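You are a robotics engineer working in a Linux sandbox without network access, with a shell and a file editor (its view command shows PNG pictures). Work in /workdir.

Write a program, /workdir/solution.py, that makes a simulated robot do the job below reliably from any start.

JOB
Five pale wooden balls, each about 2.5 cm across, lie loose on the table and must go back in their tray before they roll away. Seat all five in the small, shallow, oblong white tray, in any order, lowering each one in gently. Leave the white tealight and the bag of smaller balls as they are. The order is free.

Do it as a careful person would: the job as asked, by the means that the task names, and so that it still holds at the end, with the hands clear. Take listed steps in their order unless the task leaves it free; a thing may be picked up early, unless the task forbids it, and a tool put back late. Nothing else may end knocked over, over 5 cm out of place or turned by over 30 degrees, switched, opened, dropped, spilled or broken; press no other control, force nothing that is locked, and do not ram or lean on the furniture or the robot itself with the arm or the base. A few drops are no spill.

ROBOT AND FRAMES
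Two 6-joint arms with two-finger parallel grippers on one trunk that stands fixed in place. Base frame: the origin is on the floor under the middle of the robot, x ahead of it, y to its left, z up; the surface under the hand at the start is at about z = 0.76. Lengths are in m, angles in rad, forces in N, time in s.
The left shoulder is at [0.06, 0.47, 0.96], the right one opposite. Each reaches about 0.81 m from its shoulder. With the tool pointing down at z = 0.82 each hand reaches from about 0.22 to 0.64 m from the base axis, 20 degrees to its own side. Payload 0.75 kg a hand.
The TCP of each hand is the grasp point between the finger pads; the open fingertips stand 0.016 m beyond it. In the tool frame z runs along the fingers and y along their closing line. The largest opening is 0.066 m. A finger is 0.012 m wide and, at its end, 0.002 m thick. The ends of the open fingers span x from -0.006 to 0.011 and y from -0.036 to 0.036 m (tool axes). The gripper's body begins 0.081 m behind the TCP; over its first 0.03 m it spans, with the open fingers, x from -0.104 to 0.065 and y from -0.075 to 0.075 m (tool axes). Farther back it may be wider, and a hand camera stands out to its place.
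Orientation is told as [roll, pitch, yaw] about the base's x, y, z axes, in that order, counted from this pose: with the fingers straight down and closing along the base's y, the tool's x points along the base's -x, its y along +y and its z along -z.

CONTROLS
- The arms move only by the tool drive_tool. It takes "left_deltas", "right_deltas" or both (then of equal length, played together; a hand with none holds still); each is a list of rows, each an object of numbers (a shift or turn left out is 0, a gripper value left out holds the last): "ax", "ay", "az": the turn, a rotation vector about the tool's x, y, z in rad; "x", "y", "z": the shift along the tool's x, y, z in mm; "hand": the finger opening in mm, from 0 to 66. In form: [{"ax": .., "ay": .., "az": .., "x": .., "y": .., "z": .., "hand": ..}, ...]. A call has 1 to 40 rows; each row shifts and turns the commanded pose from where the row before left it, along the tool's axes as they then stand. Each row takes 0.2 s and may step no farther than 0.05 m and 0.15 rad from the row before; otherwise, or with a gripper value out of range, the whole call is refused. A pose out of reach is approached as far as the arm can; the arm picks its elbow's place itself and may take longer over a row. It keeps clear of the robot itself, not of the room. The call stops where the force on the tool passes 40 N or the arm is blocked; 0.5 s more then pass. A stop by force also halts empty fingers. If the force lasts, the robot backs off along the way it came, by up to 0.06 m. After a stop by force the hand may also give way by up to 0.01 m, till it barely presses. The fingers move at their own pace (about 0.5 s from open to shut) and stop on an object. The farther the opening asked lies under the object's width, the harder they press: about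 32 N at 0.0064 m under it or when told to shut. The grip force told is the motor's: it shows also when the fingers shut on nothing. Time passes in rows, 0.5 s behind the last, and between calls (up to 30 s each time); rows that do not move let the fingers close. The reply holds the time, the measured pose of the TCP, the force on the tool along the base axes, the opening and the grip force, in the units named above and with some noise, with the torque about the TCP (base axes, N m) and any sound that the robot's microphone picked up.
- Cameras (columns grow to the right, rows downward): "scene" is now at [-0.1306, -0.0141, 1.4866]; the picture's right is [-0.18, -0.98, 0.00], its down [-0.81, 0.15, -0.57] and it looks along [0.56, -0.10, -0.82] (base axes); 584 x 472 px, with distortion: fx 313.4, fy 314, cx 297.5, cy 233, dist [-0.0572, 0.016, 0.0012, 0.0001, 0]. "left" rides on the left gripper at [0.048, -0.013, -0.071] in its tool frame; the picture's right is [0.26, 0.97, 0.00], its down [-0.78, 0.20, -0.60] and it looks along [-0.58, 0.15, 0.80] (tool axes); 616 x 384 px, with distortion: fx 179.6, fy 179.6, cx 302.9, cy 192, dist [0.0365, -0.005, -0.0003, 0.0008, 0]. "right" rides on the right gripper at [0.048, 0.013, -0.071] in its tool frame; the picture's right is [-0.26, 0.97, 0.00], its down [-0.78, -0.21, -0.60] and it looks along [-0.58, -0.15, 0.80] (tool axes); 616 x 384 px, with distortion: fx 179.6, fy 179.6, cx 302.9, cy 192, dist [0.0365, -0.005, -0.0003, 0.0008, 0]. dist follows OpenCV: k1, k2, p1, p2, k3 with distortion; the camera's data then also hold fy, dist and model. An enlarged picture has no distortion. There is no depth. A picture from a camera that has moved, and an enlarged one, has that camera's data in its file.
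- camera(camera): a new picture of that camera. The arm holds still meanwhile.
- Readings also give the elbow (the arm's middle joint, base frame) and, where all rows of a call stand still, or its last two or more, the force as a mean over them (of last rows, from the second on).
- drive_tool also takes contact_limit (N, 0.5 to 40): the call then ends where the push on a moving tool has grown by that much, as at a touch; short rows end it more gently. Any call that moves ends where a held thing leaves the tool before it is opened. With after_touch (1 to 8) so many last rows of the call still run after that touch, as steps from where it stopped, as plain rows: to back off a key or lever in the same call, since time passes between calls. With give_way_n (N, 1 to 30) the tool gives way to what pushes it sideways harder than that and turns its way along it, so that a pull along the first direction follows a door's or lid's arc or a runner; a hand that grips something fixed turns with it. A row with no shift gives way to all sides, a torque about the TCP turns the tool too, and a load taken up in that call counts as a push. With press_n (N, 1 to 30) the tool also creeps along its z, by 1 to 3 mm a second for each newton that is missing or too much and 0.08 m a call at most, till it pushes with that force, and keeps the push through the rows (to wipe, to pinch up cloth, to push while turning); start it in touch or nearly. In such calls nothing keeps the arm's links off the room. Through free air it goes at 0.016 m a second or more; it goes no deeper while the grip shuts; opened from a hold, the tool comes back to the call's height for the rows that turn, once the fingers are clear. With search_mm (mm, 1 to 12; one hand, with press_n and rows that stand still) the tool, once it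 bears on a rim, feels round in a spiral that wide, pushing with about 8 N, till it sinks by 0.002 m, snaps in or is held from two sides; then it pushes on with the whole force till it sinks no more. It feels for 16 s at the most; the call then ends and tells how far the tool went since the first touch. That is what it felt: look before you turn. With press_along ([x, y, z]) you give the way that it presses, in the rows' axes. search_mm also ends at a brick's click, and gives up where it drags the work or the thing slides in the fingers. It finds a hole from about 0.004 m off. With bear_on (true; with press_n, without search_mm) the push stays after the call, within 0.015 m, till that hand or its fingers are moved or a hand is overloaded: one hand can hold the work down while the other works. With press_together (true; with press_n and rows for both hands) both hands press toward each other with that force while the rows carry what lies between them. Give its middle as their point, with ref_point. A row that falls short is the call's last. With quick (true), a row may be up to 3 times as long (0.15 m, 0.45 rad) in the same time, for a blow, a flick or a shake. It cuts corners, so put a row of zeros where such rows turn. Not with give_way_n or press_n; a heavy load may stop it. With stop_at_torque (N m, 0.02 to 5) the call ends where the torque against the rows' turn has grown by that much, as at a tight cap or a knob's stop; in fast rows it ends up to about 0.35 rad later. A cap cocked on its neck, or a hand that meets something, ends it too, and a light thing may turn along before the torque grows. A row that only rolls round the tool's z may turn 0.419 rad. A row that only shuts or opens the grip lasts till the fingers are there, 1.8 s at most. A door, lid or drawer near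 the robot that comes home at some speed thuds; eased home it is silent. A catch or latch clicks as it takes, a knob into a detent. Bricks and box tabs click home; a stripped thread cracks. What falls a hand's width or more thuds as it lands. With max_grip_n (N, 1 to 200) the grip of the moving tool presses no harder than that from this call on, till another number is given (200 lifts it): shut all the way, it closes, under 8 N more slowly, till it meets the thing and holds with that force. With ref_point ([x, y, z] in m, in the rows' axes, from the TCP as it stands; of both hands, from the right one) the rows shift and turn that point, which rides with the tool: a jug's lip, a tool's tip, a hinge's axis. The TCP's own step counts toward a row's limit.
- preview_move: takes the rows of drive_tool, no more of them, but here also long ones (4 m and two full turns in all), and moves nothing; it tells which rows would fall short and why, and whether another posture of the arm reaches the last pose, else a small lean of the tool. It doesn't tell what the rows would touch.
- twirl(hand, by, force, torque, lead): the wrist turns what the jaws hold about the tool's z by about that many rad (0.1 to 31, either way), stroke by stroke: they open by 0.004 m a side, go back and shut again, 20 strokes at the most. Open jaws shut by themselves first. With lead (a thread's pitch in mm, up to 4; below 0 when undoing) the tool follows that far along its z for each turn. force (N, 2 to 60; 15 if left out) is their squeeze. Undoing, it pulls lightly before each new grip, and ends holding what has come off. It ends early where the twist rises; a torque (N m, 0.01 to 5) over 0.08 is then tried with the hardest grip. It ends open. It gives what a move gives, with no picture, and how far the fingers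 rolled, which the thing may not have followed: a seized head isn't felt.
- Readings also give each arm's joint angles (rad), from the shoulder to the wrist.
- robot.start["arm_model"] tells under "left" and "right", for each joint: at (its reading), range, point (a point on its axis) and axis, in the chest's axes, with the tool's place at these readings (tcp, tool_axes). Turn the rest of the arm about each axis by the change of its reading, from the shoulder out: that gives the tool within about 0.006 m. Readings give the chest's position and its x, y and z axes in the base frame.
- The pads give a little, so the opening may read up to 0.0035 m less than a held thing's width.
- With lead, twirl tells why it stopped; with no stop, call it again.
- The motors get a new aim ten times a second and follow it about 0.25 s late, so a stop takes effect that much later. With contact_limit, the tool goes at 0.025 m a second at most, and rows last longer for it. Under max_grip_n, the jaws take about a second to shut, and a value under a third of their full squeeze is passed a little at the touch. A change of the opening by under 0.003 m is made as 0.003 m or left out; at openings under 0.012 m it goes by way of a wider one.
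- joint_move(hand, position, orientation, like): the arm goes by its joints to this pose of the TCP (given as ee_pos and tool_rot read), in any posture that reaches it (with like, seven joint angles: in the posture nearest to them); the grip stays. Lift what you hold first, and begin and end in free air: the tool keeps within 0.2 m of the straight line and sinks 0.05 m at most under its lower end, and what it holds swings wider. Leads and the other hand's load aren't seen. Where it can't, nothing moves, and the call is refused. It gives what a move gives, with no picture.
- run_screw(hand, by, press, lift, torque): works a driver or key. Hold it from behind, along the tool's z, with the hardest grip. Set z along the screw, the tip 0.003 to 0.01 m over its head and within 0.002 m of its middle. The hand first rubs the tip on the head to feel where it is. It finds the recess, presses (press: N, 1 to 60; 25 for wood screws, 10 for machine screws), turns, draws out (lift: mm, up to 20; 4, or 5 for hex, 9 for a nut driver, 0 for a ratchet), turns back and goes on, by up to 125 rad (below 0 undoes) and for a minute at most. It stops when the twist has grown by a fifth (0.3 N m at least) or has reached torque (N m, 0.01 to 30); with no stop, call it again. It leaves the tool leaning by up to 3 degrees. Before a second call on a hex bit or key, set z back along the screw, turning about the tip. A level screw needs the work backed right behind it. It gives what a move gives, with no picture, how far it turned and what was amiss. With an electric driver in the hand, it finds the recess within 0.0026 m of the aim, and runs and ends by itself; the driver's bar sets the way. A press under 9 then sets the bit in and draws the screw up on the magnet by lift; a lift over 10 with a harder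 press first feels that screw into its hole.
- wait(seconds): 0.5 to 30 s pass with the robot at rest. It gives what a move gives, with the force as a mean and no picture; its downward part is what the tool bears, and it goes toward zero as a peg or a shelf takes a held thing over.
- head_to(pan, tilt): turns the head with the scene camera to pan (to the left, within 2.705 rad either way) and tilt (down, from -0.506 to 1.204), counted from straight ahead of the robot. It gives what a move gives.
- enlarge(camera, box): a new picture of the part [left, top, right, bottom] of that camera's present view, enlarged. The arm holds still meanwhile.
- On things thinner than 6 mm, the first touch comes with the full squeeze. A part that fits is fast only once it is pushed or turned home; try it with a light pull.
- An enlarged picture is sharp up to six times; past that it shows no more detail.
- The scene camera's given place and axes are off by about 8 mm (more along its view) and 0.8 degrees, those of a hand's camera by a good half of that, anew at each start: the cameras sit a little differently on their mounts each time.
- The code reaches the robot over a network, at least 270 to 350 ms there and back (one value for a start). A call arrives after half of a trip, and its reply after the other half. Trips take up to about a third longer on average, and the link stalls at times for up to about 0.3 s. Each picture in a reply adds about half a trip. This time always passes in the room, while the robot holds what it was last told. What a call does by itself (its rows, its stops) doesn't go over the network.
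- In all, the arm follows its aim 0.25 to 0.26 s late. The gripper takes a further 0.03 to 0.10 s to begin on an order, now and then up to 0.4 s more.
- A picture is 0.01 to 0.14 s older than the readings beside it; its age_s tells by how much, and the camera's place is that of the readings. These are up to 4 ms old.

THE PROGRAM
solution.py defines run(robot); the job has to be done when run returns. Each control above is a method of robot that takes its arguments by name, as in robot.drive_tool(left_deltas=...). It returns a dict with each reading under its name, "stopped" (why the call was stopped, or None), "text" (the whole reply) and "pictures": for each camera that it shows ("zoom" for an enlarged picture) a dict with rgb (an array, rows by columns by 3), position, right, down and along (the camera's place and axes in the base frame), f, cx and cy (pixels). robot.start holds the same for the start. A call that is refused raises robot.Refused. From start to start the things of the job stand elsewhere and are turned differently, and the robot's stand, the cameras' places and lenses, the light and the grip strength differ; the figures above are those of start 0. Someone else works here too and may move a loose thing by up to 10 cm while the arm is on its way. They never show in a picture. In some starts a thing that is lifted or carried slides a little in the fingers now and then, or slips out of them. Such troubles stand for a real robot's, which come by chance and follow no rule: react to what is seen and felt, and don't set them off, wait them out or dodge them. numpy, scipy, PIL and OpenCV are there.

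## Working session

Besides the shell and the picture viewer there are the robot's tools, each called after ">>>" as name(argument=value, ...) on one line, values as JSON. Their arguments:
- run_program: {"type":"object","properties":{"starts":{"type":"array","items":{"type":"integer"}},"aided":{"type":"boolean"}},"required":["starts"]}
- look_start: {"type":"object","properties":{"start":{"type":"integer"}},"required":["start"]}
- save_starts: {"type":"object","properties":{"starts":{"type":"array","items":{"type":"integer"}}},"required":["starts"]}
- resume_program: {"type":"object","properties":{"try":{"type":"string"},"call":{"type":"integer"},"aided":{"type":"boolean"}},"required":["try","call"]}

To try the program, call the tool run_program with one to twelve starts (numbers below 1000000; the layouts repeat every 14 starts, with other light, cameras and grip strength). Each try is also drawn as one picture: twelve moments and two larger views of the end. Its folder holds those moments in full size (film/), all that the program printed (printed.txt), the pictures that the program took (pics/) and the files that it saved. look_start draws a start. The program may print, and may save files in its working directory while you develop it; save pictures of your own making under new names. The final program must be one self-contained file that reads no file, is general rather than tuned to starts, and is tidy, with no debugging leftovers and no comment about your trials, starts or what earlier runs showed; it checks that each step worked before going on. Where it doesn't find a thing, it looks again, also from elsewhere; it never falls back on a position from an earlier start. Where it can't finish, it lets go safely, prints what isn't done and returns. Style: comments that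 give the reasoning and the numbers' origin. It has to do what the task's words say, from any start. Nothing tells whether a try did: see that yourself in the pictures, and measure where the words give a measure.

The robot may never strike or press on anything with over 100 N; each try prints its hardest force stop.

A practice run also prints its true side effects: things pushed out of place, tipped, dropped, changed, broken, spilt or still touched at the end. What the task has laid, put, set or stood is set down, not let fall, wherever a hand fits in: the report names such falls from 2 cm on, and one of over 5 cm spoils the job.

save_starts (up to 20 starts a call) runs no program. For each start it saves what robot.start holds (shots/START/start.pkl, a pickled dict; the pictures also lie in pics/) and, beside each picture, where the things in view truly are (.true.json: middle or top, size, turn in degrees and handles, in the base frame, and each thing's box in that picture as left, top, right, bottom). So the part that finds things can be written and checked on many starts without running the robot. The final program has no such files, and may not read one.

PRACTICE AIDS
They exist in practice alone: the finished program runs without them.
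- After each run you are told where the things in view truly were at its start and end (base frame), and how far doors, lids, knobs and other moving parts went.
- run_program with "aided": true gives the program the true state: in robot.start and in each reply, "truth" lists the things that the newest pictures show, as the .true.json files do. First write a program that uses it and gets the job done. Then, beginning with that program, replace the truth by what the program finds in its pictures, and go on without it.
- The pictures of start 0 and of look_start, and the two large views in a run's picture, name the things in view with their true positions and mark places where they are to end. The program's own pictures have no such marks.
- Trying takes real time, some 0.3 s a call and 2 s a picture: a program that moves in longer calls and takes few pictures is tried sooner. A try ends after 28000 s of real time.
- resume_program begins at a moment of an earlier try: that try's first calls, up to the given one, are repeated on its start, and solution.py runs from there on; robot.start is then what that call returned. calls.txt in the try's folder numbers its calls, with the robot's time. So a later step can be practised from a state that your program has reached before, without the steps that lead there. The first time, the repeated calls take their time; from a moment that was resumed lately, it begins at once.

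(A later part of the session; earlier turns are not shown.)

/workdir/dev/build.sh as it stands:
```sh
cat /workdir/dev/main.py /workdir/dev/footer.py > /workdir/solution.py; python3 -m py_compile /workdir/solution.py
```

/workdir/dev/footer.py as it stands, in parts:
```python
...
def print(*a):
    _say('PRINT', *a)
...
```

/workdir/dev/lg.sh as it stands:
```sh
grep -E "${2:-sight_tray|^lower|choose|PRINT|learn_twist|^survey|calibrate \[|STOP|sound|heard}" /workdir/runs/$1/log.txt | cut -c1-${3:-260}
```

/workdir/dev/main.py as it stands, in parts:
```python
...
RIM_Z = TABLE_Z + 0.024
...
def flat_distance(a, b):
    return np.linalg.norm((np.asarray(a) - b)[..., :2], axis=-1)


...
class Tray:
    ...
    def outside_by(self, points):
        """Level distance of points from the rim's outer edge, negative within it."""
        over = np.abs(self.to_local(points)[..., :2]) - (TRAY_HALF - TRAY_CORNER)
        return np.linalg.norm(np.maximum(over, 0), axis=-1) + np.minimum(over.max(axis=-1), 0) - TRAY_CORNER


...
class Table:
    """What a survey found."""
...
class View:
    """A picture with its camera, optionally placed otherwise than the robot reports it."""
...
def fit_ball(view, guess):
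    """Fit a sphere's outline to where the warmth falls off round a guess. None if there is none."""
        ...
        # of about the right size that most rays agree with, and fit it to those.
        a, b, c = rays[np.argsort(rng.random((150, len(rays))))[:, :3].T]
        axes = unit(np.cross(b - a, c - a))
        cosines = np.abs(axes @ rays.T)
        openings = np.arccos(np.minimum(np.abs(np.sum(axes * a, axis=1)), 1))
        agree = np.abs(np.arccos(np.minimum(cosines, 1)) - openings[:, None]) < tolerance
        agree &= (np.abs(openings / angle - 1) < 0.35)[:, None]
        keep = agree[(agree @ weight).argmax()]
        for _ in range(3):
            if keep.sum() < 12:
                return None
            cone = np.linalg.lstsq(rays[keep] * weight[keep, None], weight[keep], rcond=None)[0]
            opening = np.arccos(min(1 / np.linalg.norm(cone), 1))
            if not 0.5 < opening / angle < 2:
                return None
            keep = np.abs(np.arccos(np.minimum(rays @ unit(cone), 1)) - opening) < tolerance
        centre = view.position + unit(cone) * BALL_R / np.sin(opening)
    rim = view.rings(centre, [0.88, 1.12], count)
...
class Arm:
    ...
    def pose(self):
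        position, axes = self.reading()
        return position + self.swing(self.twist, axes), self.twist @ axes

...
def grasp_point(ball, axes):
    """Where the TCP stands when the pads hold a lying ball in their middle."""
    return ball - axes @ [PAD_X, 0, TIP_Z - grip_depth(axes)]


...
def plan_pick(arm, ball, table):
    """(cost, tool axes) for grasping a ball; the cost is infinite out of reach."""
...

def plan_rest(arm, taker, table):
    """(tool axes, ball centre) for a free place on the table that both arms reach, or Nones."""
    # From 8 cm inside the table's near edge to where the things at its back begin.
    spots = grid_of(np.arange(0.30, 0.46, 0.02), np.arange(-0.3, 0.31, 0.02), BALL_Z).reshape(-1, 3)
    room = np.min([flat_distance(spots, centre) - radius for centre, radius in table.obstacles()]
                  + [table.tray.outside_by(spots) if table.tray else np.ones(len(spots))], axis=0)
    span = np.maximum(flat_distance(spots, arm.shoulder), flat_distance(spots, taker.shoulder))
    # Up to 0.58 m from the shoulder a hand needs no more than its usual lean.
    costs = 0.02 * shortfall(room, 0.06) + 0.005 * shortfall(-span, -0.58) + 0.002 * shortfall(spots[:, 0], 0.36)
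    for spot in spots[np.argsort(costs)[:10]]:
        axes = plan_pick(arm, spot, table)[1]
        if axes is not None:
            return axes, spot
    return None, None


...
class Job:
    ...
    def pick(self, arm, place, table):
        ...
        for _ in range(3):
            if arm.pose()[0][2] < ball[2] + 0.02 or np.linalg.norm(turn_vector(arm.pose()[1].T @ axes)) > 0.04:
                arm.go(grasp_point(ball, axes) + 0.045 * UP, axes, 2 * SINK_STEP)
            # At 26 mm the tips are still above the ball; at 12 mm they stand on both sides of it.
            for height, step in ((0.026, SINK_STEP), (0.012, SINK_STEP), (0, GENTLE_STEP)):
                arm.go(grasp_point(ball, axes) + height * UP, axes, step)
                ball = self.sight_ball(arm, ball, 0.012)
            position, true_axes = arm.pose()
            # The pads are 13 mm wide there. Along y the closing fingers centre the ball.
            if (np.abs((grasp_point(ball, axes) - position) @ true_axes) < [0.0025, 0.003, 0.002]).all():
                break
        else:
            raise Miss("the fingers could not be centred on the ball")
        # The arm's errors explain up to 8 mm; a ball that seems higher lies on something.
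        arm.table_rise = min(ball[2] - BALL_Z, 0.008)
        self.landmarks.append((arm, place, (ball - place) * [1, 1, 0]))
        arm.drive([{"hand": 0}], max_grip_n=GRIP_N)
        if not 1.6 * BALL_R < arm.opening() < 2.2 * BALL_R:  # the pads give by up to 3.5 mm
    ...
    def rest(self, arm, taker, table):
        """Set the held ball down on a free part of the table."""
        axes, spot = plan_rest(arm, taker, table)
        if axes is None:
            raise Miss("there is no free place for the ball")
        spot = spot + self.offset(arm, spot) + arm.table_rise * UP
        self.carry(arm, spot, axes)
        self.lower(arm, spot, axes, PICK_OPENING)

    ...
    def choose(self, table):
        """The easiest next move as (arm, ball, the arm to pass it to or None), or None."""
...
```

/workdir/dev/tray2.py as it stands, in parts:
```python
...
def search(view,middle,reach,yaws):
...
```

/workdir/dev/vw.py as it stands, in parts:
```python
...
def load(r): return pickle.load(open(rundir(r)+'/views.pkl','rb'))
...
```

```bash
cd /workdir; sh dev/lg.sh 016_start7010 'choose|PRINT|learn_twist|^survey|^lower|STOP' 220; echo; sh dev/lg.sh 016_start1001 'choose|PRINT|learn_twist|^survey|^lower|STOP' 220
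```

```text
survey [v7] tray ([397.1, 144.3], 127.4) loose [[419.9, 301.0], [360.5, 256.3], [487.1, -102.2], [297.2, -4.8], [368.0, -161.3]] seated [] tea [ 0.289 -0.089  0.775]
choose [v7] ('left', [419.9, 301.0, 772.5], None)
learn_twist [v12] [ 2.3 -2.8 -3.5]
lower [v18] at [429.6, 94.9, 775.7] lean 10 roll 0
survey [v23] tray ([396.9, 145.7], 127.6) loose [[360.5, 256.3], [487.1, -102.2], [297.2, -4.8], [368.1, -161.3]] seated [[-52.6, 0.4]] tea [ 0.289 -0.089  0.775]
choose [v23] ('left', [360.5, 256.3, 772.5], None)
learn_twist [v26] [ 1.8 -1.9 -5.4]
lower [v32] at [366.6, 178.6, 775.8] lean 5 roll -0
survey [v37] tray ([397.9, 144.7], 127.5) loose [[487.2, -102.2], [297.2, -4.8], [368.1, -161.3]] seated [[49.1, -0.5], [-52.6, 0.4]] tea [ 0.289 -0.089  0.775]
choose [v37] ('left', [297.2, -4.8, 772.5], None)
learn_twist [v40] [ 0.8 -3.2 -3.8]
lower [v46] at [417.1, 113.4, 777.7] lean 10 roll -0
survey [v51] tray ([400.1, 146.9], 127.6) loose [[487.1, -102.2], [368.1, -161.4]] seated [[49.0, 1.9], [-54.6, 3.2], [-30.0, 1.5]] tea [ 0.289 -0.089  0.775]
choose [v51] ('right', [487.1, -102.2, 772.5], 'left')
learn_twist [v56] [1.7 1.5 1.1]
lower [v60] at [359.9, -5.0, 771.0] lean 10 roll 0
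survey [v65] tray ([400.1, 146.9], 127.6) loose [[364.5, -3.6], [368.0, -161.3]] seated [[49.0, 1.8], [-54.7, 3.1], [-30.0, 1.5]] tea [ 0.289 -0.089  0.775]
choose [v65] ('left', [364.5, -3.6, 772.5], None)
learn_twist [v68] [ 0.6 -2.4 -4.9]
lower [v74] at [388.7, 153.7, 777.9] lean 10 roll 0
survey [v79] tray ([399.2, 142.6], 127.7) loose [[368.0, -161.3]] seated [[49.4, -0.5], [20.6, -3.4], [-54.0, 0.9], [-29.4, -1.0]] tea [ 0.289 -0.089  0.775]
choose [v79] ('right', [368.0, -161.3, 772.5], 'left')
learn_twist [v82] [1.6 2.1 1. ]
lower [v86] at [356.9, -24.0, 771.0] lean 10 roll 0
survey [v91] tray ([399.2, 142.6], 127.7) loose [[360.9, -21.4]] seated [[20.6, -3.4], [-54.0, 0.9], [49.4, -0.6], [-29.3, -1.0]] tea [ 0.289 -0.089  0.775]
choose [v91] ('left', [360.9, -21.4, 772.5], None)
learn_twist [v94] [ 0.8 -2.7 -5.6]
lower [v100] at [383.6, 124.5, 777.8] lean 5 roll 5
survey [v105] tray ([397.5, 144.2], 127.7) loose [] seated [[-36.6, -19.8], [22.5, -1.2], [11.6, -22.9], [-3.4, 16.6], [47.2, -0.9]] tea [ 0.289 -0.089  0.775]
choose [v105] None
PRINT All five balls lie in the tray.

survey [v7] tray ([395.8, -141.2], 14.8) loose [[437.1, 154.6], [316.4, 31.4], [456.6, -57.0], [478.5, -306.2], [342.4, -403.1]] seated [] tea [ 0.339 -0.239  0.775]
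choose [v7] ('right', [316.4, 31.4, 772.5], None)
learn_twist [v12] [-0.1 -0.4 -0.7]
lower [v18] at [359.6, -152.1, 774.1] lean 5 roll 1
survey [v23] tray ([397.6, -144.1], 15.2) loose [[437.1, 154.7], [456.7, -57.0], [478.6, -306.2], [342.3, -403.1]] seated [[-50.7, 2.1]] tea [ 0.338 -0.239  0.775]
choose [v23] ('right', [478.6, -306.2, 772.5], None)
learn_twist [v26] [-0.6  0.5  0.9]
lower [v32] at [461.2, -128.5, 775.6] lean 5 roll 1
survey [v37] tray ([398.0, -144.0], 15.0) loose [[437.0, 154.6], [456.7, -57.0], [342.3, -403.1]] seated [[50.9, -1.1], [-50.7, 1.9]] tea [ 0.338 -0.24   0.775]
choose [v37] ('right', [342.3, -403.1, 772.5], None)
learn_twist [v40] [ 0.8  0.5 -0.1]
lower [v46] at [386.2, -141.6, 775.1] lean 10 roll -3
survey [v51] tray ([398.0, -144.1], 15.1) loose [[437.0, 154.6], [456.7, -57.0]] seated [[50.9, -1.2], [-19.9, 6.7], [-50.6, 2.1]] tea [ 0.338 -0.239  0.775]
choose [v51] ('right', [456.7, -57.0, 772.5], None)
learn_twist [v54] [-0.7 -0.5 -0.7]
lower [v60] at [439.3, -135.1, 774.6] lean 5 roll 0
survey [v65] tray ([400.8, -147.8], 15.0) loose [[437.1, 154.7]] seated [[-21.7, 9.3], [-52.2, 4.6], [50.7, 1.8], [25.9, 1.4]] tea [ 0.339 -0.24   0.775]
choose [v65] ('left', [437.1, 154.7, 772.5], 'right')
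learn_twist [v70] [ 0.3 -0.4 -4.4]
lower [v74] at [374.5, 4.6, 773.7] lean 10 roll 0
survey [v79] tray ([400.8, -147.8], 15.0) loose [[366.3, 3.0]] seated [[-21.7, 9.3], [-52.2, 4.6], [25.9, 1.3], [50.7, 1.7]] tea [ 0.339 -0.239  0.775]
choose [v79] ('right', [366.3, 3.0, 772.5], None)
learn_twist [v82] [-0.5  0.1  1.2]
lower [v88] at [379.2, -171.5, 773.8] lean 5 roll -4
survey [v93] tray ([398.7, -146.8], 14.9) loose [] seated [[-19.1, 8.9], [-35.8, -17.7], [-49.3, 6.1], [53.3, 1.4], [28.5, 1.0]] tea [ 0.338 -0.24   0.775]
choose [v93] None
PRINT All five balls lie in the tray.
```

```bash
cd /workdir; ls runs/015_start7010/pics | head -20; cat runs/015_start7010/pics/$(ls runs/015_start7010/pics | grep json | sed -n 20p); python3 - <<'E'
L=[l.split() for l in open('/workdir/runs/015_start7010/calls.txt')]
s=''.join('d' if l[3]=='drive_tool' else 'e' if l[3]=='enlarge' else 'x' for l in L)
import re
for m in re.finditer(r'e{5,}',s): print(m.start()+1,L[m.start()][1],len(m.group()))
E
```

```text
000_left.json
000_left.png
000_right.json
000_right.png
000_scene.json
000_scene.png
005_scene.json
005_scene.png
006_zoom.json
006_zoom.png
007_zoom.json
007_zoom.png
008_zoom.json
008_zoom.png
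010_zoom.json
010_zoom.png
011_zoom.json
011_zoom.png
015_zoom.json
015_zoom.png
{"position": [0.3768, 0.1244, 0.8793], "right": [0.4051, 0.9086, -0.1011], "down": [0.6653, -0.2172, 0.7143], "along": [0.6271, -0.3566, -0.6925], "f": 823.7, "cx": 314.5, "cy": 319.9, "age_s": 0.114}5 8.0 5
47 74.0 5
89 136.4 5
123 189.2 5
170 261.1 5
207 322.5 5
240 376.6 5
275 434.4 5
307 488.0 5
341 538.5 5
375 592.1 5
408 646.0 5
441 699.9 5
474 752.6 5
507 805.5 5
539 857.0 5
573 913.9 5
606 967.0 5
639 1021.7 5
679 1084.4 5
712 1138.2 5
```

```bash
cd /workdir; python3 - <<'E'
import json,glob,numpy as np
np.set_printoptions(precision=4,suppress=True,linewidth=200)
fs=sorted(glob.glob('runs/015_start7010/pics/*_zoom.json'))
for f in fs[:175]:
    j=json.load(open(f)); p=np.array(j['position'])
    if p[2]>1.3: print('.',end=''); continue
    print(f[-13:-10],p,np.array(j['along']),j['f'])
E
```

```text
.....015 [0.2414 0.32   0.9464] [ 0.5694  0.1687 -0.8046] 438.9
019 [0.2468 0.2876 0.9561] [ 0.5822  0.1491 -0.7993] 438.9
022 [0.3484 0.2897 0.9258] [ 0.7049 -0.1614 -0.6907] 471.8
025 [0.3611 0.3066 0.9068] [ 0.7037 -0.1638 -0.6913] 898.8
027 [0.3666 0.309  0.8737] [ 0.7046 -0.1617 -0.6909] 862.2
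031 [0.3684 0.3092 0.868 ] [ 0.6912 -0.1243 -0.7119] 811.9
034 [0.369  0.309  0.8536] [ 0.689  -0.1265 -0.7137] 718.6
036 [0.369  0.3099 0.8411] [ 0.6945 -0.1332 -0.7072] 632.7
041 [0.323  0.1973 0.8787] [ 0.624  -0.3501 -0.6986] 263.8
044 [0.3768 0.1245 0.8793] [ 0.6271 -0.3565 -0.6925] 263.8
045 [0.3768 0.1244 0.8793] [ 0.6271 -0.3566 -0.6925] 823.7
.....069 [0.301  0.2499 0.926 ] [ 0.6687 -0.2399 -0.7038] 462.2
071 [0.3098 0.2737 0.9123] [ 0.6623 -0.2547 -0.7046] 905.7
073 [0.3105 0.2746 0.8781] [ 0.6653 -0.2589 -0.7003] 889.8
076 [0.3081 0.2743 0.8674] [ 0.6704 -0.2438 -0.7008] 811.5
078 [0.3067 0.2716 0.8516] [ 0.6656 -0.246  -0.7045] 709.6
081 [0.3118 0.2724 0.8438] [ 0.6738 -0.2435 -0.6976] 648.6
084 [0.3071 0.2729 0.869 ] [ 0.6638 -0.2407 -0.7081] 829.9
087 [0.3096 0.2735 0.8532] [ 0.6677 -0.2378 -0.7054] 713.5
089 [0.3104 0.2731 0.8403] [ 0.6711 -0.2423 -0.7007] 626.8
094 [0.3233 0.1902 0.8839] [ 0.5786 -0.3054 -0.7563] 262.8
096 [0.3252 0.2036 0.8832] [ 0.5745 -0.3033 -0.7602] 262.8
097 [0.3255 0.204  0.8832] [ 0.5753 -0.3031 -0.7597] 816.8
.....120 [0.2305 0.0225 0.9156] [ 0.485  -0.5252 -0.6993] 446.1
122 [0.2544 0.0312 0.9093] [ 0.4864 -0.5379 -0.6885] 884.2
125 [0.2551 0.0333 0.8771] [ 0.4857 -0.5478 -0.6812] 882.6
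127 [0.2546 0.0286 0.8713] [ 0.4991 -0.535  -0.6818] 830.4
129 [0.2516 0.0309 0.8533] [ 0.4976 -0.5236 -0.6914] 718.3
131 [0.2571 0.0287 0.844 ] [ 0.4998 -0.5301 -0.6849] 641.3
135 [0.253  0.0317 0.8693] [ 0.4945 -0.5248 -0.6928] 823.7
137 [0.2529 0.0298 0.8539] [ 0.4954 -0.5344 -0.6848] 713.9
139 [0.2589 0.0294 0.8432] [ 0.501  -0.533  -0.6819] 633.9
143 [0.2546 0.0327 0.8692] [ 0.4943 -0.5258 -0.6923] 823.7
145 [0.2529 0.0304 0.8508] [ 0.496  -0.5302 -0.6876] 700.9
147 [0.254  0.0278 0.8453] [ 0.4957 -0.5333 -0.6855] 644.6
.....159 [ 0.2418 -0.3196  0.9487] [ 0.5728 -0.1601 -0.8039] 447.1
162 [ 0.2423 -0.2853  0.9516] [ 0.5733 -0.1607 -0.8035] 447.1
166 [ 0.4505 -0.1555  0.9274] [ 0.6306  0.3471 -0.6941] 499.9
168 [ 0.4408 -0.1389  0.908 ] [ 0.6341  0.3471 -0.6909] 977.4
170 [ 0.4371 -0.1377  0.8753] [ 0.6357  0.3427 -0.6917] 966.1
173 [ 0.4328 -0.139   0.8642] [ 0.6283  0.3734 -0.6826] 910.4
175 [ 0.4326 -0.1374  0.8499] [ 0.6285  0.3703 -0.684 ] 805.9
178 [ 0.4342 -0.1363  0.843 ] [ 0.6436  0.3735 -0.668 ] 762.2
181 [ 0.4335 -0.1397  0.8631] [ 0.6387  0.3706 -0.6743] 903.4
183 [ 0.4348 -0.1375  0.8517] [ 0.6342  0.3707 -0.6786] 823.7
185 [ 0.4328 -0.139   0.8391] [ 0.6344  0.3733 -0.6768] 747.4
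190 [ 0.3376 -0.0537  0.8776] [ 0.5152  0.5169 -0.6836] 974.1
.....212 [0.366  0.0509 0.9129] [ 0.5587 -0.4279 -0.7105] 429.3
214 [0.3376 0.0299 0.9108] [ 0.5698 -0.4421 -0.6927] 892.0
216 [0.3355 0.0255 0.876 ] [ 0.569  -0.4386 -0.6957] 862.7
219 [0.3425 0.0331 0.8684] [ 0.5013 -0.5147 -0.6955] 811.9
221 [0.3437 0.0303 0.856 ] [ 0.5057 -0.5147 -0.6923] 713.9
223 [0.3436 0.034  0.8417] [ 0.5005 -0.5107 -0.6991] 637.7
228 [0.3222 0.1986 0.8813] [ 0.5924 -0.4059 -0.6959] 263.8
230 [0.3421 0.1942 0.8793] [ 0.5923 -0.3845 -0.7081] 263.8
231 [0.3422 0.1941 0.8793] [ 0.5924 -0.3845 -0.7079] 835.9
.....252 [ 0.2866 -0.0708  0.9171] [ 0.4308  0.5536 -0.7127] 465.6
254 [ 0.2549 -0.0538  0.9061] [ 0.439   0.5752 -0.6902] 958.9
256 [ 0.2534 -0.0503  0.8775] [ 0.4484  0.5735 -0.6855] 991.8
259 [ 0.2542 -0.0512  0.8676] [ 0.4466  0.5773 -0.6836] 918.5
261 [ 0.2545 -0.0537  0.8531] [ 0.4464  0.5732 -0.6871] 829.8
263 [ 0.2555 -0.0526  0.8407] [ 0.4479  0.5728 -0.6866] 742.2
267 [ 0.3101 -0.0441  0.8777] [ 0.4985  0.5269 -0.6883] 965.2
.....288 [0.3469 0.0565 0.9198] [ 0.4735 -0.5127 -0.7161] 445.9
290 [0.3202 0.0372 0.9075] [ 0.4876 -0.531  -0.693 ] 877.2
292 [0.3184 0.0375 0.8766] [ 0.4859 -0.5279 -0.6966] 862.2
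294 [0.3203 0.0389 0.8688] [ 0.4765 -0.5328 -0.6993] 811.9
296 [0.3227 0.0385 0.8558] [ 0.479  -0.5436 -0.6893] 720.6
298 [0.32   0.0383 0.842 ] [ 0.4771 -0.5342 -0.6978] 632.2
303 [0.3266 0.2089 0.8814] [ 0.5932 -0.3957 -0.7012] 263.8
305 [0.3721 0.1627 0.8784] [ 0.5991 -0.3894 -0.6997] 263.8
306 [0.3722 0.1626 0.8785] [ 0.599  -0.3894 -0.6997] 829.9
.....325 [ 0.3395 -0.2254  0.9167] [ 0.6051  0.3847 -0.6971] 473.7
328 [ 0.3152 -0.1975  0.913 ] [ 0.6212  0.4077 -0.6693] 1003.0
330 [ 0.3115 -0.1995  0.8702] [ 0.6149  0.4014 -0.6788] 957.6
332 [ 0.315  -0.2001  0.8658] [ 0.6061  0.4131 -0.6798] 910.9
334 [ 0.314  -0.2     0.8522] [ 0.6093  0.4093 -0.6792] 823.7
336 [ 0.3136 -0.2001  0.8408] [ 0.6081  0.4089 -0.6805] 747.3
340 [ 0.3147 -0.0454  0.8774] [ 0.4985  0.521  -0.6929] 982.9
.....360 [0.3441 0.0535 0.9169] [ 0.4718 -0.5238 -0.7093] 437.5
362 [0.3198 0.0361 0.9151] [ 0.4756 -0.5449 -0.6906] 913.9
364 [0.3184 0.0367 0.8771] [ 0.4788 -0.5399 -0.6923] 869.1
366 [0.3212 0.0356 0.8706] [ 0.4688 -0.5454 -0.6948] 818.0
368 [0.3194 0.038  0.8548] [ 0.4621 -0.5444 -0.7001] 718.3
370 [0.3198 0.0387 0.8424] [ 0.4645 -0.5375 -0.7037] 637.6
373 [0.3172 0.0356 0.8685] [ 0.4622 -0.5541 -0.6923] 818.0
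375 [0.3198 0.0381 0.8526] [ 0.4659 -0.5394 -0.7014] 702.9
377 [0.3204 0.0362 0.8462] [ 0.4678 -0.5494 -0.6924] 655.9
380 [0.3166 0.036  0.8707] [ 0.4594 -0.5491 -0.6982] 829.9
382 [0.3213 0.0393 0.8541] [ 0.4639 -0.5469 -0.697 ] 718.3
385 [0.3196 0.0338 0.8457] [ 0.4679 -0.547  -0.6941] 644.8
.....395 [ 0.2917 -0.0284  0.9134] [ 0.4874  0.5079 -0.7103] 470.7
397 [ 0.3116 -0.0413  0.9115] [ 0.4942  0.5369 -0.6837] 985.6
400 [ 0.3128 -0.0453  0.8735] [ 0.4991  0.5296 -0.6858] 965.5
403 [ 0.3094 -0.041   0.864 ] [ 0.5366  0.4986 -0.6808] 903.4
405 [ 0.3094 -0.0407  0.8523] [ 0.5358  0.4992 -0.6809] 819.8
407 [ 0.3096 -0.042   0.8387] [ 0.5474  0.4943 -0.6753] 737.3
411 [ 0.3109 -0.0438  0.8784] [ 0.5481  0.4886 -0.6789] 957.0
.....431 [ 0.288  -0.0277  0.9122] [ 0.5411  0.472  -0.696 ] 468.6
433 [ 0.311  -0.0374  0.9127] [ 0.5425  0.5004 -0.6747] 1003.0
435 [ 0.3124 -0.0379  0.8725] [ 0.542   0.4958 -0.6785] 949.9
437 [ 0.3137 -0.0406  0.8657] [ 0.5318  0.4867 -0.693 ] 903.4
439 [ 0.3142 -0.0379  0.8528] [ 0.5326  0.4929 -0.6879] 817.5
441 [ 0.3113 -0.0386  0.8406] [ 0.5277  0.4865 -0.6963] 747.0
446 [ 0.3125 -0.0427  0.8806] [ 0.5345  0.4845 -0.6925] 957.0
.....466 [ 0.289  -0.0272  0.9162] [ 0.5276  0.4678 -0.7091] 480.6
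468 [ 0.3144 -0.0373  0.9078] [ 0.5342  0.4815 -0.6948] 968.1
470 [ 0.3167 -0.0399  0.8737] [ 0.5266  0.4894 -0.6952] 966.1
472 [ 0.3153 -0.0386  0.87  ] [ 0.538   0.4835 -0.6904] 925.8
474 [ 0.3153 -0.0405  0.8503] [ 0.5381  0.4854 -0.689 ] 805.5
476 [ 0.3142 -0.0409  0.8405] [ 0.5397  0.4801 -0.6916] 742.2
480 [ 0.3116 -0.043   0.8788] [ 0.539   0.4765 -0.6946] 964.1
...
```

```bash
cd /workdir; grep -E "pick |sight_ball|choose|approach" runs/016_start7010/log.txt | cut -c1-230 | head -120
```

```text
choose [v7] ('left', [419.9, 301.0, 772.5], None)
    17 29.2 approach left 6 [0.4067, 0.2765, 0.8639] F11 0.044 0.1  | off [-1.6, 3.1, -0.9] 0.2
sight_ball [v10] [419.8, 294.6, 770.6] vs expected [-0.1, -6.4, -1.9] tool [11.7, 22.0, 92.6] err [-3.2, -2.4, -1.4] arcs [(1.0, 1.0), (0.42, 0.42)]
    19 31.5 approach left 5 [0.4194, 0.2915, 0.8466] F6 0.044 0.0  | off [-1.5, -2.6, -1.4] 0.2
sight_ball [v11] [422.7, 294.7, 771.7] vs expected [2.9, 0.1, 1.0] tool [11.1, 4.5, 74.1] err [-0.3, -2.3, -0.3] arcs [(1.0, 1.0)]
    21 33.9 approach left 5 [0.4259, 0.2943, 0.8131] F7 0.044 0.1  | off [2.0, 0.1, -0.9] 0.2
sight_ball [v12] [423.9, 295.9, 771.7] vs expected [1.2, 1.2, 0.1] tool [9.5, 0.8, 40.3] err [0.9, -1.1, -0.3] arcs [(1.0, 1.0)]
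    23 35.7 pick left 2 [0.4281, 0.2962, 0.828] F9 0.044 0.0  | off [0.5, -0.4, 3.3] 0.9
    24 37.3 pick left 4 [0.4261, 0.2974, 0.804] F6 0.044 0.1  | off [-1.3, 1.0, -1.8] 0.8
sight_ball [v13] [425.1, 296.1, 772.7] vs expected [0.2, 0.5, 0.0] tool [4.9, 0.2, 31.1] err [2.1, -0.9, 0.7] arcs [(1.0, 1.0)]
    26 39.3 pick left 3 [0.4279, 0.2967, 0.7921] F6 0.044 0.0  | off [0.2, -0.3, 0.3] 0.2
sight_ball [v14] [424.4, 296.2, 772.0] vs expected [-0.7, 0.1, -0.6] tool [5.8, -0.0, 19.6] err [1.4, -0.8, 0.0] arcs [(1.0, 1.0)]
    28 41.6 pick left 5 [0.4271, 0.2975, 0.7786] F7 0.044 0.1  | off [0.1, 0.3, -0.5] 0.2
sight_ball [v15] [423.8, 296.2, 772.2] vs expected [-0.6, 0.0, 0.1] tool [2.9, -0.6, 6.3] err [0.8, -0.8, 0.2] arcs [(1.0, 1.0)]
    30 43.8 pick left 1 [0.4274, 0.2977, 0.7782] F9 0.0233 19.5 
choose [v23] ('left', [360.5, 256.3, 772.5], None)
    53 88.1 approach left 11 [0.3552, 0.2298, 0.864] F11 0.0443 0.2  | off [5.7, 2.0, -0.8] 0.9
sight_ball [v24] [363.0, 251.1, 773.2] vs expected [-1.3, -0.4, 0.7] tool [21.0, 22.6, 88.9] err [1.0, -0.9, 1.2] arcs [(1.0, 1.0)]
    55 90.5 approach left 5 [0.3654, 0.2505, 0.8509] F7 0.0443 0.0  | off [-0.4, -1.2, 0.2] 0.3
sight_ball [v25] [363.7, 250.2, 772.0] vs expected [0.7, -0.9, -1.2] tool [13.8, 0.5, 77.5] err [1.7, -1.8, 0.0] arcs [(1.0, 1.0)]
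    57 92.8 approach left 5 [0.3668, 0.2508, 0.8155] F6 0.0443 0.0  | off [0.2, 0.1, 0.9] 0.4
sight_ball [v26] [363.1, 250.5, 772.4] vs expected [-0.6, 0.3, 0.4] tool [9.3, -0.1, 41.8] err [1.1, -1.5, 0.4] arcs [(1.0, 1.0)]
    59 94.7 pick left 3 [0.3653, 0.2523, 0.8062] F6 0.0443 0.0  | off [0.2, 1.0, 0.4] 0.1
sight_ball [v27] [361.8, 249.5, 772.2] vs expected [0.2, -0.3, -0.1] tool [6.4, -1.0, 33.3] err [-0.2, -2.5, 0.2] arcs [(1.0, 1.0)]
    61 96.7 pick left 3 [0.365, 0.2514, 0.7905] F7 0.0443 0.1  | off [-0.3, 0.4, -1.1] 0.2
sight_ball [v28] [362.0, 249.9, 772.4] vs expected [0.2, 0.3, 0.2] tool [3.9, 0.2, 17.6] err [-0.0, -2.1, 0.4] arcs [(1.0, 1.0)]
    63 99.0 pick left 5 [0.3646, 0.2513, 0.7807] F6 0.0443 0.1  | off [-0.9, -0.0, 0.9] 0.1
sight_ball [v29] [361.7, 250.0, 772.3] vs expected [-0.3, 0.1, -0.1] tool [2.3, 0.4, 8.1] err [-0.3, -2.0, 0.3] arcs [(1.0, 1.0)]
    65 101.1 pick left 1 [0.3643, 0.2507, 0.7802] F9 0.0234 18.6 
choose [v37] ('left', [297.2, -4.8, 772.5], None)
    88 143.3 approach left 21 [0.2727, -0.0239, 0.8528] F17 0.0444 0.1  | off [-3.0, 1.8, -12.7] 1.4
sight_ball [v38] [291.1, -15.2, 773.2] vs expected [-7.8, -3.0, 0.7] tool [11.1, 22.8, 78.4] err [-3.9, -2.2, 1.2] arcs [(1.0, 1.0)]
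    90 145.7 approach left 5 [0.2962, -0.0133, 0.8517] F20 0.0444 0.1  | off [1.1, 2.0, 0.4] 0.4
sight_ball [v39] [290.7, -14.3, 773.3] vs expected [-0.3, 0.9, 0.1] tool [13.9, -1.8, 76.4] err [-4.3, -1.3, 1.3] arcs [(1.0, 1.0)]
    92 148.3 approach left 6 [0.2937, -0.0142, 0.8164] F5 0.0444 0.1  | off [-1.2, 0.2, -0.1] 0.3
sight_ball [v40] [291.6, -15.4, 774.1] vs expected [0.8, -1.1, 0.9] tool [6.5, 1.4, 40.9] err [-3.4, -2.4, 2.1] arcs [(1.0, 1.0)]
    94 150.1 pick left 2 [0.2976, -0.0192, 0.8282] F18 0.0444 0.1  | off [1.1, -2.7, 0.6] 0.5
    95 151.7 pick left 4 [0.2961, -0.0147, 0.8082] F5 0.0444 0.1  | off [-0.2, 2.0, -0.5] 0.4
sight_ball [v41] [293.5, -15.3, 774.4] vs expected [0.0, 0.5, -0.7] tool [5.4, -0.3, 33.1] err [-1.5, -2.3, 2.4] arcs [(1.0, 1.0)]
    97 153.6 pick left 2 [0.2964, -0.0158, 0.794] F5 0.0444 0.1  | off [0.0, 0.4, -0.0] 0.4
sight_ball [v42] [293.0, -14.8, 774.1] vs expected [-0.5, 0.5, -0.3] tool [4.9, -0.4, 19.1] err [-2.0, -1.8, 2.1] arcs [(1.0, 1.0)]
    99 156.3 pick left 7 [0.2965, -0.0137, 0.7815] F5 0.0444 0.0  | off [0.6, 1.8, -0.1] 0.1
sight_ball [v43] [293.1, -15.2, 774.2] vs expected [0.1, -0.4, 0.1] tool [0.7, -1.4, 7.1] err [-1.9, -2.2, 2.2] arcs [(1.0, 1.0)]
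    101 158.4 pick left 1 [0.2966, -0.0134, 0.7805] F16 0.0233 18.9 
choose [v51] ('right', [487.1, -102.2, 772.5], 'left')
    131 211.8 approach right 10 [0.4605, -0.094, 0.8674] F21 0.044 0.0  | off [-4.1, -5.1, 2.6] 0.5
sight_ball [v54] [489.8, -111.7, 772.2] vs expected [6.8, 0.9, -0.3] tool [4.9, -32.4, 95.7] err [1.8, 2.3, 0.2] arcs [(1.0, 1.0)]
    133 214.4 approach right 6 [0.4941, -0.1082, 0.8475] F21 0.044 0.1  | off [3.3, 2.7, -2.1] 0.4
sight_ball [v55] [489.8, -110.5, 770.5] vs expected [-0.0, 1.2, -1.8] tool [18.0, 1.1, 75.1] err [1.8, 3.5, -1.5] arcs [(1.0, 1.0)]
    135 217.1 approach right 7 [0.4923, -0.1092, 0.8134] F8 0.044 0.2  | off [1.6, 0.5, 0.6] 0.4
sight_ball [v56] [488.8, -109.4, 771.0] vs expected [-1.0, 1.0, 0.5] tool [10.3, 2.0, 41.2] err [0.8, 4.6, -1.0] arcs [(1.0, 1.0)]
    137 218.9 pick right 2 [0.4879, -0.108, 0.8236] F18 0.044 0.0  | off [-0.6, -0.5, -0.2] 0.3
    138 220.5 pick right 4 [0.4869, -0.1089, 0.8039] F5 0.044 0.0  | off [-1.6, -1.3, -0.9] 0.4
sight_ball [v57] [488.0, -107.0, 771.9] vs expected [0.7, 0.8, 0.8] tool [3.5, 0.3, 31.5] err [0.0, 7.0, -0.1] arcs [(1.0, 1.0)]
    140 222.5 pick right 3 [0.4894, -0.1042, 0.792] F21 0.044 0.1  | off [0.2, 2.6, 0.5] 0.7
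sight_ball [v58] [487.4, -107.5, 770.8] vs expected [-0.6, -0.5, -1.1] tool [7.5, -1.9, 19.9] err [-0.6, 6.5, -1.2] arcs [(1.0, 1.0)]
    142 225.1 pick right 6 [0.4886, -0.1073, 0.7787] F7 0.044 0.0  | off [-0.0, -0.0, 0.2] 0.3
sight_ball [v59] [487.0, -107.2, 771.0] vs expected [-0.4, 0.3, 0.2] tool [2.6, 0.6, 7.0] err [-1.0, 6.8, -1.0] arcs [(1.0, 1.0)]
    144 227.2 pick right 1 [0.4872, -0.1073, 0.7774] F6 0.0233 19.0 
choose [v65] ('left', [364.5, -3.6, 772.5], None)
    164 269.3 approach left 20 [0.3425, -0.0221, 0.8553] F21 0.0442 0.0  | off [5.0, 8.2, -9.4] 1.3
sight_ball [v66] [362.5, -14.4, 774.5] vs expected [2.1, -0.4, 2.0] tool [8.3, 21.8, 81.0] err [-1.5, -1.4, 2.5] arcs [(1.0, 1.0)]
    166 271.6 approach left 5 [0.3684, -0.0191, 0.8531] F15 0.0442 0.1  | off [3.0, -4.2, 1.3] 0.2
sight_ball [v67] [362.5, -15.0, 773.6] vs expected [0.0, -0.6, -0.9] tool [19.5, -0.6, 77.3] err [-1.5, -2.0, 1.6] arcs [(1.0, 1.0)]
    168 274.3 approach left 6 [0.3648, -0.014, 0.8144] F6 0.0442 0.0  | off [-0.7, 1.5, -1.5] 0.0
sight_ball [v68] [362.1, -15.0, 774.4] vs expected [-0.4, -0.0, 0.8] tool [6.7, -0.5, 39.4] err [-1.9, -2.0, 2.4] arcs [(1.0, 1.0)]
    170 276.0 pick left 2 [0.3633, -0.0138, 0.8061] F7 0.0442 0.0  | off [-0.9, 1.6, -1.5] 0.6
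sight_ball [v69] [361.1, -15.1, 774.3] vs expected [0.1, 0.2, -0.1] tool [4.8, 0.0, 31.5] err [-2.9, -2.1, 2.3] arcs [(1.0, 1.0)]
    172 278.1 pick left 3 [0.3635, -0.0177, 0.795] F7 0.0442 0.1  | off [-1.1, -2.7, 1.5] 0.5
sight_ball [v70] [361.3, -14.8, 774.4] vs expected [0.3, 0.2, 0.1] tool [6.7, 2.7, 19.9] err [-2.7, -1.8, 2.4] arcs [(1.0, 1.0)]
    174 280.6 pick left 6 [0.365, -0.0147, 0.7815] F6 0.0442 0.0  | off [0.2, 0.2, -0.1] 0.4
sight_ball [v71] [361.3, -14.9, 774.4] vs expected [0.0, -0.1, 0.0] tool [2.3, -0.2, 6.9] err [-2.7, -1.9, 2.4] arcs [(1.0, 1.0)]
    176 283.0 pick left 1 [0.3648, -0.0143, 0.78] F12 0.0232 19.0 
choose [v79] ('right', [368.0, -161.3, 772.5], 'left')
    200 325.6 approach right 14 [0.3446, -0.1462, 0.8508] F14 0.0443 0.1  | off [-3.4, -1.6, -14.3] 1.4
sight_ball [v80] [365.8, -165.1, 771.7] vs expected [-2.1, 1.3, -0.8] tool [10.2, -29.0, 78.1] err [-0.2, 7.9, -0.3] arcs [(1.0, 1.0)]
    202 328.0 approach right 5 [0.3686, -0.1639, 0.8518] F18 0.0443 0.1  | off [1.7, 0.8, 2.5] 0.3
sight_ball [v81] [365.7, -165.1, 771.2] vs expected [-0.0, 0.0, -0.5] tool [16.8, 1.0, 78.6] err [-0.3, 7.9, -0.8] arcs [(1.0, 1.0)]
    204 330.5 approach right 6 [0.3685, -0.1674, 0.8126] F8 0.0443 0.0  | off [1.6, -2.7, -1.2] 0.3
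sight_ball [v82] [365.5, -165.3, 771.3] vs expected [-0.3, -0.2, 0.1] tool [8.0, 3.1, 40.2] err [-0.5, 7.7, -0.7] arcs [(1.0, 1.0)]
    206 332.6 pick right 3 [0.3655, -0.1653, 0.8054] F7 0.0443 0.1  | off [-0.7, -0.3, 0.4] 0.2
sight_ball [v83] [365.0, -165.2, 771.0] vs expected [-0.1, 0.2, -0.1] tool [6.2, -0.2, 33.3] err [-1.0, 7.8, -1.0] arcs [(1.0, 1.0)]
    208 334.3 pick right 2 [0.3657, -0.1645, 0.7899] F6 0.0443 0.0  | off [-0.5, 0.3, -1.0] 0.4
sight_ball [v84] [365.0, -165.4, 770.9] vs expected [-0.0, -0.2, -0.0] tool [4.4, -0.7, 17.9] err [-1.0, 7.6, -1.1] arcs [(1.0, 1.0)]
    210 336.5 pick right 4 [0.366, -0.1643, 0.7786] F8 0.0443 0.1  | off [-0.1, 0.7, -0.3] 0.6
sight_ball [v85] [364.9, -165.3, 771.0] vs expected [-0.1, 0.1, 0.1] tool [2.9, -0.4, 6.5] err [-1.1, 7.7, -1.0] arcs [(1.0, 1.0)]
    212 338.7 pick right 1 [0.3665, -0.1651, 0.7781] F5 0.0233 19.2 
choose [v91] ('left', [360.9, -21.4, 772.5], None)
    233 379.8 approach left 21 [0.3322, -0.0444, 0.8488] F22 0.0442 0.0  | off [-2.6, 4.0, -16.0] 1.8
sight_ball [v92] [357.0, -33.0, 774.0] vs expected [-0.7, -0.2, 1.5] tool [7.4, 29.0, 74.7] err [-3.0, -2.0, 2.0] arcs [(1.0, 1.0)]
    235 382.1 approach left 5 [0.3613, -0.0336, 0.8495] F13 0.0442 0.1  | off [1.0, -0.5, -1.7] 0.5
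sight_ball [v93] [357.1, -33.4, 774.3] vs expected [0.1, -0.4, 0.2] tool [14.5, -1.2, 74.0] err [-2.9, -2.4, 2.3] arcs [(1.0, 1.0)]
    237 384.7 approach left 6 [0.3611, -0.0345, 0.817] F5 0.0442 0.0  | off [0.4, -1.0, 0.5] 0.6
sight_ball [v94] [357.3, -33.2, 774.3] vs expected [0.2, 0.2, -0.0] tool [10.0, 0.7, 41.7] err [-2.7, -2.2, 2.3] arcs [(1.0, 1.0)]
    239 386.6 pick left 3 [0.3609, -0.0332, 0.8104] F6 0.0442 0.2  | off [-0.2, 0.0, 2.9] 0.4
sight_ball [v95] [356.6, -33.6, 774.8] vs expected [-0.6, -0.4, 0.6] tool [7.4, -0.6, 34.9] err [-3.4, -2.6, 2.8] arcs [(1.0, 1.0)]
    241 388.7 pick left 4 [0.3625, -0.0347, 0.7939] F20 0.0442 0.0  | off [2.1, -1.0, -0.2] 0.6
sight_ball [v96] [357.0, -32.9, 774.3] vs expected [0.4, 0.7, -0.5] tool [7.0, -0.6, 18.8] err [-3.0, -1.9, 2.3] arcs [(1.0, 1.0)]
    243 391.3 pick left 6 [0.3602, -0.0322, 0.7801] F14 0.0441 0.0  | off [-0.6, 0.8, -1.5] 0.3
sight_ball [v97] [357.1, -33.0, 774.3] vs expected [0.0, -0.1, 0.0] tool [1.1, 0.1, 5.7] err [-2.9, -2.0, 2.3] arcs [(1.0, 1.0)]
    245 393.7 pick left 1 [0.3592, -0.0332, 0.7802] F14 0.0232 19.4 
choose [v105] None
```

```bash
cd /workdir; cat > dev/t40.py <<'E'
import glob,re,numpy as np,ast
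np.set_printoptions(precision=1,suppress=True,linewidth=200)
R=[]
for f in sorted(glob.glob('runs/01[0-9]_*/log.txt')):
    L=open(f).read().split('\n')
    for i,l in enumerate(L):
        if l.startswith('sight_ball') and ' pick ' in L[i-1]:
            m=re.search(r'tool (\[.*?\])',l)
            if not m: continue
            t=np.array(ast.literal_eval(m.group(1)))
            if t[2]<13.5:
                off=ast.literal_eval(re.search(r'off (\[.*?\])',L[i-1]).group(1))
                ok=' pick ' in L[i+1] and ' 1 [' in L[i+1] and 'off' not in L[i+1]
                R.append((*t,*off,ok))
                if not ok: print(f[5:-8],t,off,L[i-1].split()[3],L[i-1].split()[5:9])
R=np.array(R,float); print(len(R),R[:,-1].mean()); print(R.mean(0),R.std(0))
E
python3 dev/t40.py
```

```text
010_start42 [5.2 0.1 9. ] [1.2, 1.3, 2.3] right ['[0.4094,', '-0.0209,', '0.7809]', 'F14']
010_start42 [5.6 1.1 7. ] [2.6, -0.9, -0.4] right ['[0.4099,', '-0.3536,', '0.778]', 'F12']
010_start52 [-0.6 -1.5  6.1] [-0.4, 3.4, -1.5] left ['[0.3628,', '-0.0138,', '0.7798]', 'F9']
010_start57 [ 5.3 -0.7  7.6] [2.2, 0.0, 0.7] right ['[0.4024,', '-0.4641,', '0.7791]', 'F13']
011_start11 [5.3 0.3 8.5] [2.1, 0.6, 1.3] right ['[0.4672,', '-0.2058,', '0.7795]', 'F14']
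011_start16 [6.2 1.  7.8] [2.7, 1.5, 1.1] right ['[0.3486,', '0.0375,', '0.7803]', 'F6']
011_start38 [ 5.5  0.1 10.4] [0.6, -1.9, 4.6] left ['[0.2975,', '-0.0175,', '0.7859]', 'F7']
012_start32 [ 5.2 -0.9  5.9] [2.2, 2.0, -0.2] right ['[0.488,', '-0.278,', '0.7798]', 'F8']
012_start32 [ 5.6 -0.8  9. ] [0.4, 1.3, 3.0] right ['[0.4608,', '0.0541,', '0.7844]', 'F4']
012_start60 [7.6 0.7 8.8] [3.0, 3.7, 2.8] right ['[0.3286,', '0.0274,', '0.781]', 'F7']
012_start62 [ 5.2 -1.1  7.8] [1.9, 1.0, 0.7] right ['[0.458,', '-0.386,', '0.7778]', 'F10']
012_start64 [-0.6  0.8  6.2] [-2.4, 1.3, -1.5] left ['[0.4608,', '0.179,', '0.7755]', 'F7']
013_start66 [-0.5 -0.7  6. ] [-1.7, 2.4, -1.4] left ['[0.3635,', '0.2535,', '0.7784]', 'F10']
013_start66 [-0.2 -0.3  6.2] [-1.7, 1.8, -1.0] left ['[0.3635,', '0.2534,', '0.7785]', 'F11']
013_start66 [ 2.3 -0.6 12.1] [-0.2, 1.2, 1.5] left ['[0.3236,', '-0.0973,', '0.7869]', 'F10']
013_start66 [ 5.3 -0.8  9.8] [1.5, -0.6, 1.6] left ['[0.3577,', '-0.0215,', '0.7849]', 'F18']
013_start68 [ 0.8 -1.3  4.4] [-2.6, 0.6, -2.7] left ['[0.4526,', '0.0687,', '0.7792]', 'F11']
013_start69 [5.5 0.8 8.4] [1.5, -1.8, 2.1] left ['[0.4162,', '0.2387,', '0.7818]', 'F5']
013_start69 [ 5.  -0.1 10.9] [-0.5, 2.9, 2.7] right ['[0.4437,', '-0.1096,', '0.7839]', 'F8']
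014_start70 [ 5.7 -0.1  7.6] [2.0, -1.3, 0.8] left ['[0.3461,', '0.2107,', '0.7798]', 'F11']
014_start70 [7.1 1.3 8.9] [2.7, 2.4, 2.2] right ['[0.3727,', '-0.0216,', '0.7814]', 'F7']
244 0.9139344262295082
[ 2.6  0.   7.   0.   0.1 -0.1  0.9] [1.4 0.9 1.  1.1 1.1 1.1 0.3]
```

```bash
cd /workdir; grep "calibrate \[" runs/016_start7010/log.txt; cat > dev/t41.py <<'E'
import sys,json,pickle,numpy as np,cv2
sys.path.insert(0,'dev')
from main import *
from PIL import Image
np.set_printoptions(precision=1,suppress=True,linewidth=200)
V=pickle.load(open('runs/016_start7010/views.pkl','rb'))
v=V[15]; pos,ax=v['tool']; lp=(v['position']-pos)@ax; la=ax.T@v['axes']
for n in (34,36,78,81,87,89,129,131,137,139,145,147,221,223,296,298,368,370,375,377,382,385):
    f=f'runs/015_start7010/pics/{n:03d}_zoom'
    p=json.load(open(f+'.json')); p['rgb']=np.array(Image.open(f+'.png').convert('RGB'))
    view=View(p,lp,la)
    best=None
    for z in (0.007,0.012,0.02):
        b=fit_ball(view,np.array([0.0025,0,z]))
        if b and (best is None or b.arc>best.arc): best=b
    print(n,best.centre*1000,round(best.arc,2))
E
python3 dev/t41.py
```

```text
calibrate [v9] ('left', True, [39.0, -9.2, -64.6])
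calibrate [v53] ('right', True, [44.4, 12.0, -76.5])
34 [ 4.4  0.2 18.2] 1.0
36 [ 3.  -0.1  6.1] 1.0
78 [ 2.8  2.8 16.9] 1.0
81 [ 5.9 -1.3  9.2] 1.0
87 [ 4.  -1.  18.4] 1.0
89 [ 3.2 -0.8  5.7] 1.0
129 [ 1.7  1.7 18. ] 1.0
131 [ 5.4 -2.   8.7] 1.0
137 [ 4.5  1.8 18.7] 1.0
139 [ 6.1 -3.7  7.6] 1.0
145 [ 2.9  0.9 15.4] 1.0
147 [4.9 1.7 9.6] 1.0
221 [ 7.1  0.7 19.7] 1.0
223 [ 0.2 -0.8  6. ] 1.0
296 [ 6.  -1.5 19.8] 1.0
298 [1.5 0.5 5.9] 1.0
368 [ 2.8  0.2 18.5] 1.0
370 [-0.1 -1.1  6.1] 1.0
375 [ 1.9 -1.  16.4] 1.0
377 [ 4.2 -0.3  9.9] 1.0
382 [ 3.  -2.5 18.5] 1.0
385 [5.8 1.3 8.9] 1.0
```

```bash
cd /workdir; python3 - <<'E'
s=open('dev/main.py').read()
def rep(a,b):
    global s
    assert s.count(a)==1,a
    s=s.replace(a,b)
rep('''        for _ in range(3):
            if arm.pose()[0][2] < ball[2] + 0.02''','''        # The pads reach 6.5 mm to either side there, and along y the closing fingers centre
        # the ball. Friction scatters a landing by a few mm, so each retry asks less.
        for tolerance in np.outer([1, 1.3, 1.6, 1.6], [0.0025, 0.003, 0.002]):
            if arm.pose()[0][2] < ball[2] + 0.02''')
rep('''            # The pads are 13 mm wide there. Along y the closing fingers centre the ball.
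            if (np.abs((grasp_point(ball, axes) - position) @ true_axes) < [0.0025, 0.003, 0.002]).all():''',
'''            if (np.abs((grasp_point(ball, axes) - position) @ true_axes) < tolerance).all():''')
rep('''def plan_rest(arm, taker, table):
    """(tool axes, ball centre) for a free place on the table that both arms reach, or Nones."""
''','''def plan_rest(arm, taker, table, avoid):
    """(tool axes, ball centre) for a free place that both arms reach, away from those to avoid, or Nones."""
''')
rep('''                  + [table.tray.outside_by(spots) if table.tray else np.ones(len(spots))], axis=0)''',
'''                  + [flat_distance(spots, place) for place in avoid]
                  + [table.tray.outside_by(spots) if table.tray else np.ones(len(spots))], axis=0)''')
rep('''        """Set the held ball down on a free part of the table."""
        axes, spot = plan_rest(arm, taker, table)''','''        """Set the held ball down on a free part of the table, but not where the taker has failed."""
        axes, spot = plan_rest(arm, taker, table, [at for by, at in self.failures if by is taker])''')
rep('''The pads reach 6.5 mm to either side there, and along y''','''At the ball the pads reach 6.5 mm to either side, and along y''')
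open('dev/main.py','w').write(s)
E
diff dev/main_v4.py dev/main.py; awk 'length>120' dev/main.py
python3 - <<'E'
import sys,pickle,numpy as np
sys.path.insert(0,'/workdir/dev')
from main import *
class R: pass
R.start=pickle.load(open('/workdir/shots/10/start.pkl','rb'))
j=Job(R); l,r=j.arms
t=Table(Tray(np.array([0.399,0.143,RIM_Z]),2.22),[],[],np.array([0.289,-0.089,0.775]))
av=[]
for k in range(5):
    ax,sp=plan_rest(r,l,t,av); av.append(sp)
    t2=Table(t.tray,[sp],[],t.tealight)
    print(sp,plan_pick(l,sp,t2)[0],plan_pick(r,sp,t2)[0], j.choose(t2)[0].side, j.choose(t2)[2])
E
```

```text
770,771c770,771
< def plan_rest(arm, taker, table):
<     """(tool axes, ball centre) for a free place on the table that both arms reach, or Nones."""
---
> def plan_rest(arm, taker, table, avoid):
>     """(tool axes, ball centre) for a free place that both arms reach, away from those to avoid, or Nones."""
774a775
>                   + [flat_distance(spots, place) for place in avoid]
908c909,911
<         for _ in range(3):
---
>         # At the ball the pads reach 6.5 mm to either side, and along y the closing fingers centre
>         # the ball. Friction scatters a landing by a few mm, so each retry asks less.
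>         for tolerance in np.outer([1, 1.3, 1.6, 1.6], [0.0025, 0.003, 0.002]):
916,917c919
<             # The pads are 13 mm wide there. Along y the closing fingers centre the ball.
<             if (np.abs((grasp_point(ball, axes) - position) @ true_axes) < [0.0025, 0.003, 0.002]).all():
---
>             if (np.abs((grasp_point(ball, axes) - position) @ true_axes) < tolerance).all():
1015,1016c1017,1018
<         """Set the held ball down on a free part of the table."""
<         axes, spot = plan_rest(arm, taker, table)
---
>         """Set the held ball down on a free part of the table, but not where the taker has failed."""
>         axes, spot = plan_rest(arm, taker, table, [at for by, at in self.failures if by is taker])
                 + shortfall(np.minimum(to_wall, own_wall), 0.006) + 0.4 * shortfall(np.minimum(to_ball, own_gap), 0.004))
[ 0.36   -0.02    0.7725] 6.978021571218239e-33 3.8949268381121523e-32 left None
[4.20000000e-01 2.77555756e-16 7.72500000e-01] 0.34122359277605646 0.3412235927760858 left None
[0.34   0.04   0.7725] 3.2770699590182007e-32 0.0001806272719705437 left None
[0.38   0.02   0.7725] 1.146917572978668e-32 0.041974432536706935 left None
[3.00000000e-01 2.77555756e-16 7.72500000e-01] 8.54618280584529e-34 1.3723661177601013e-32 left None
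```

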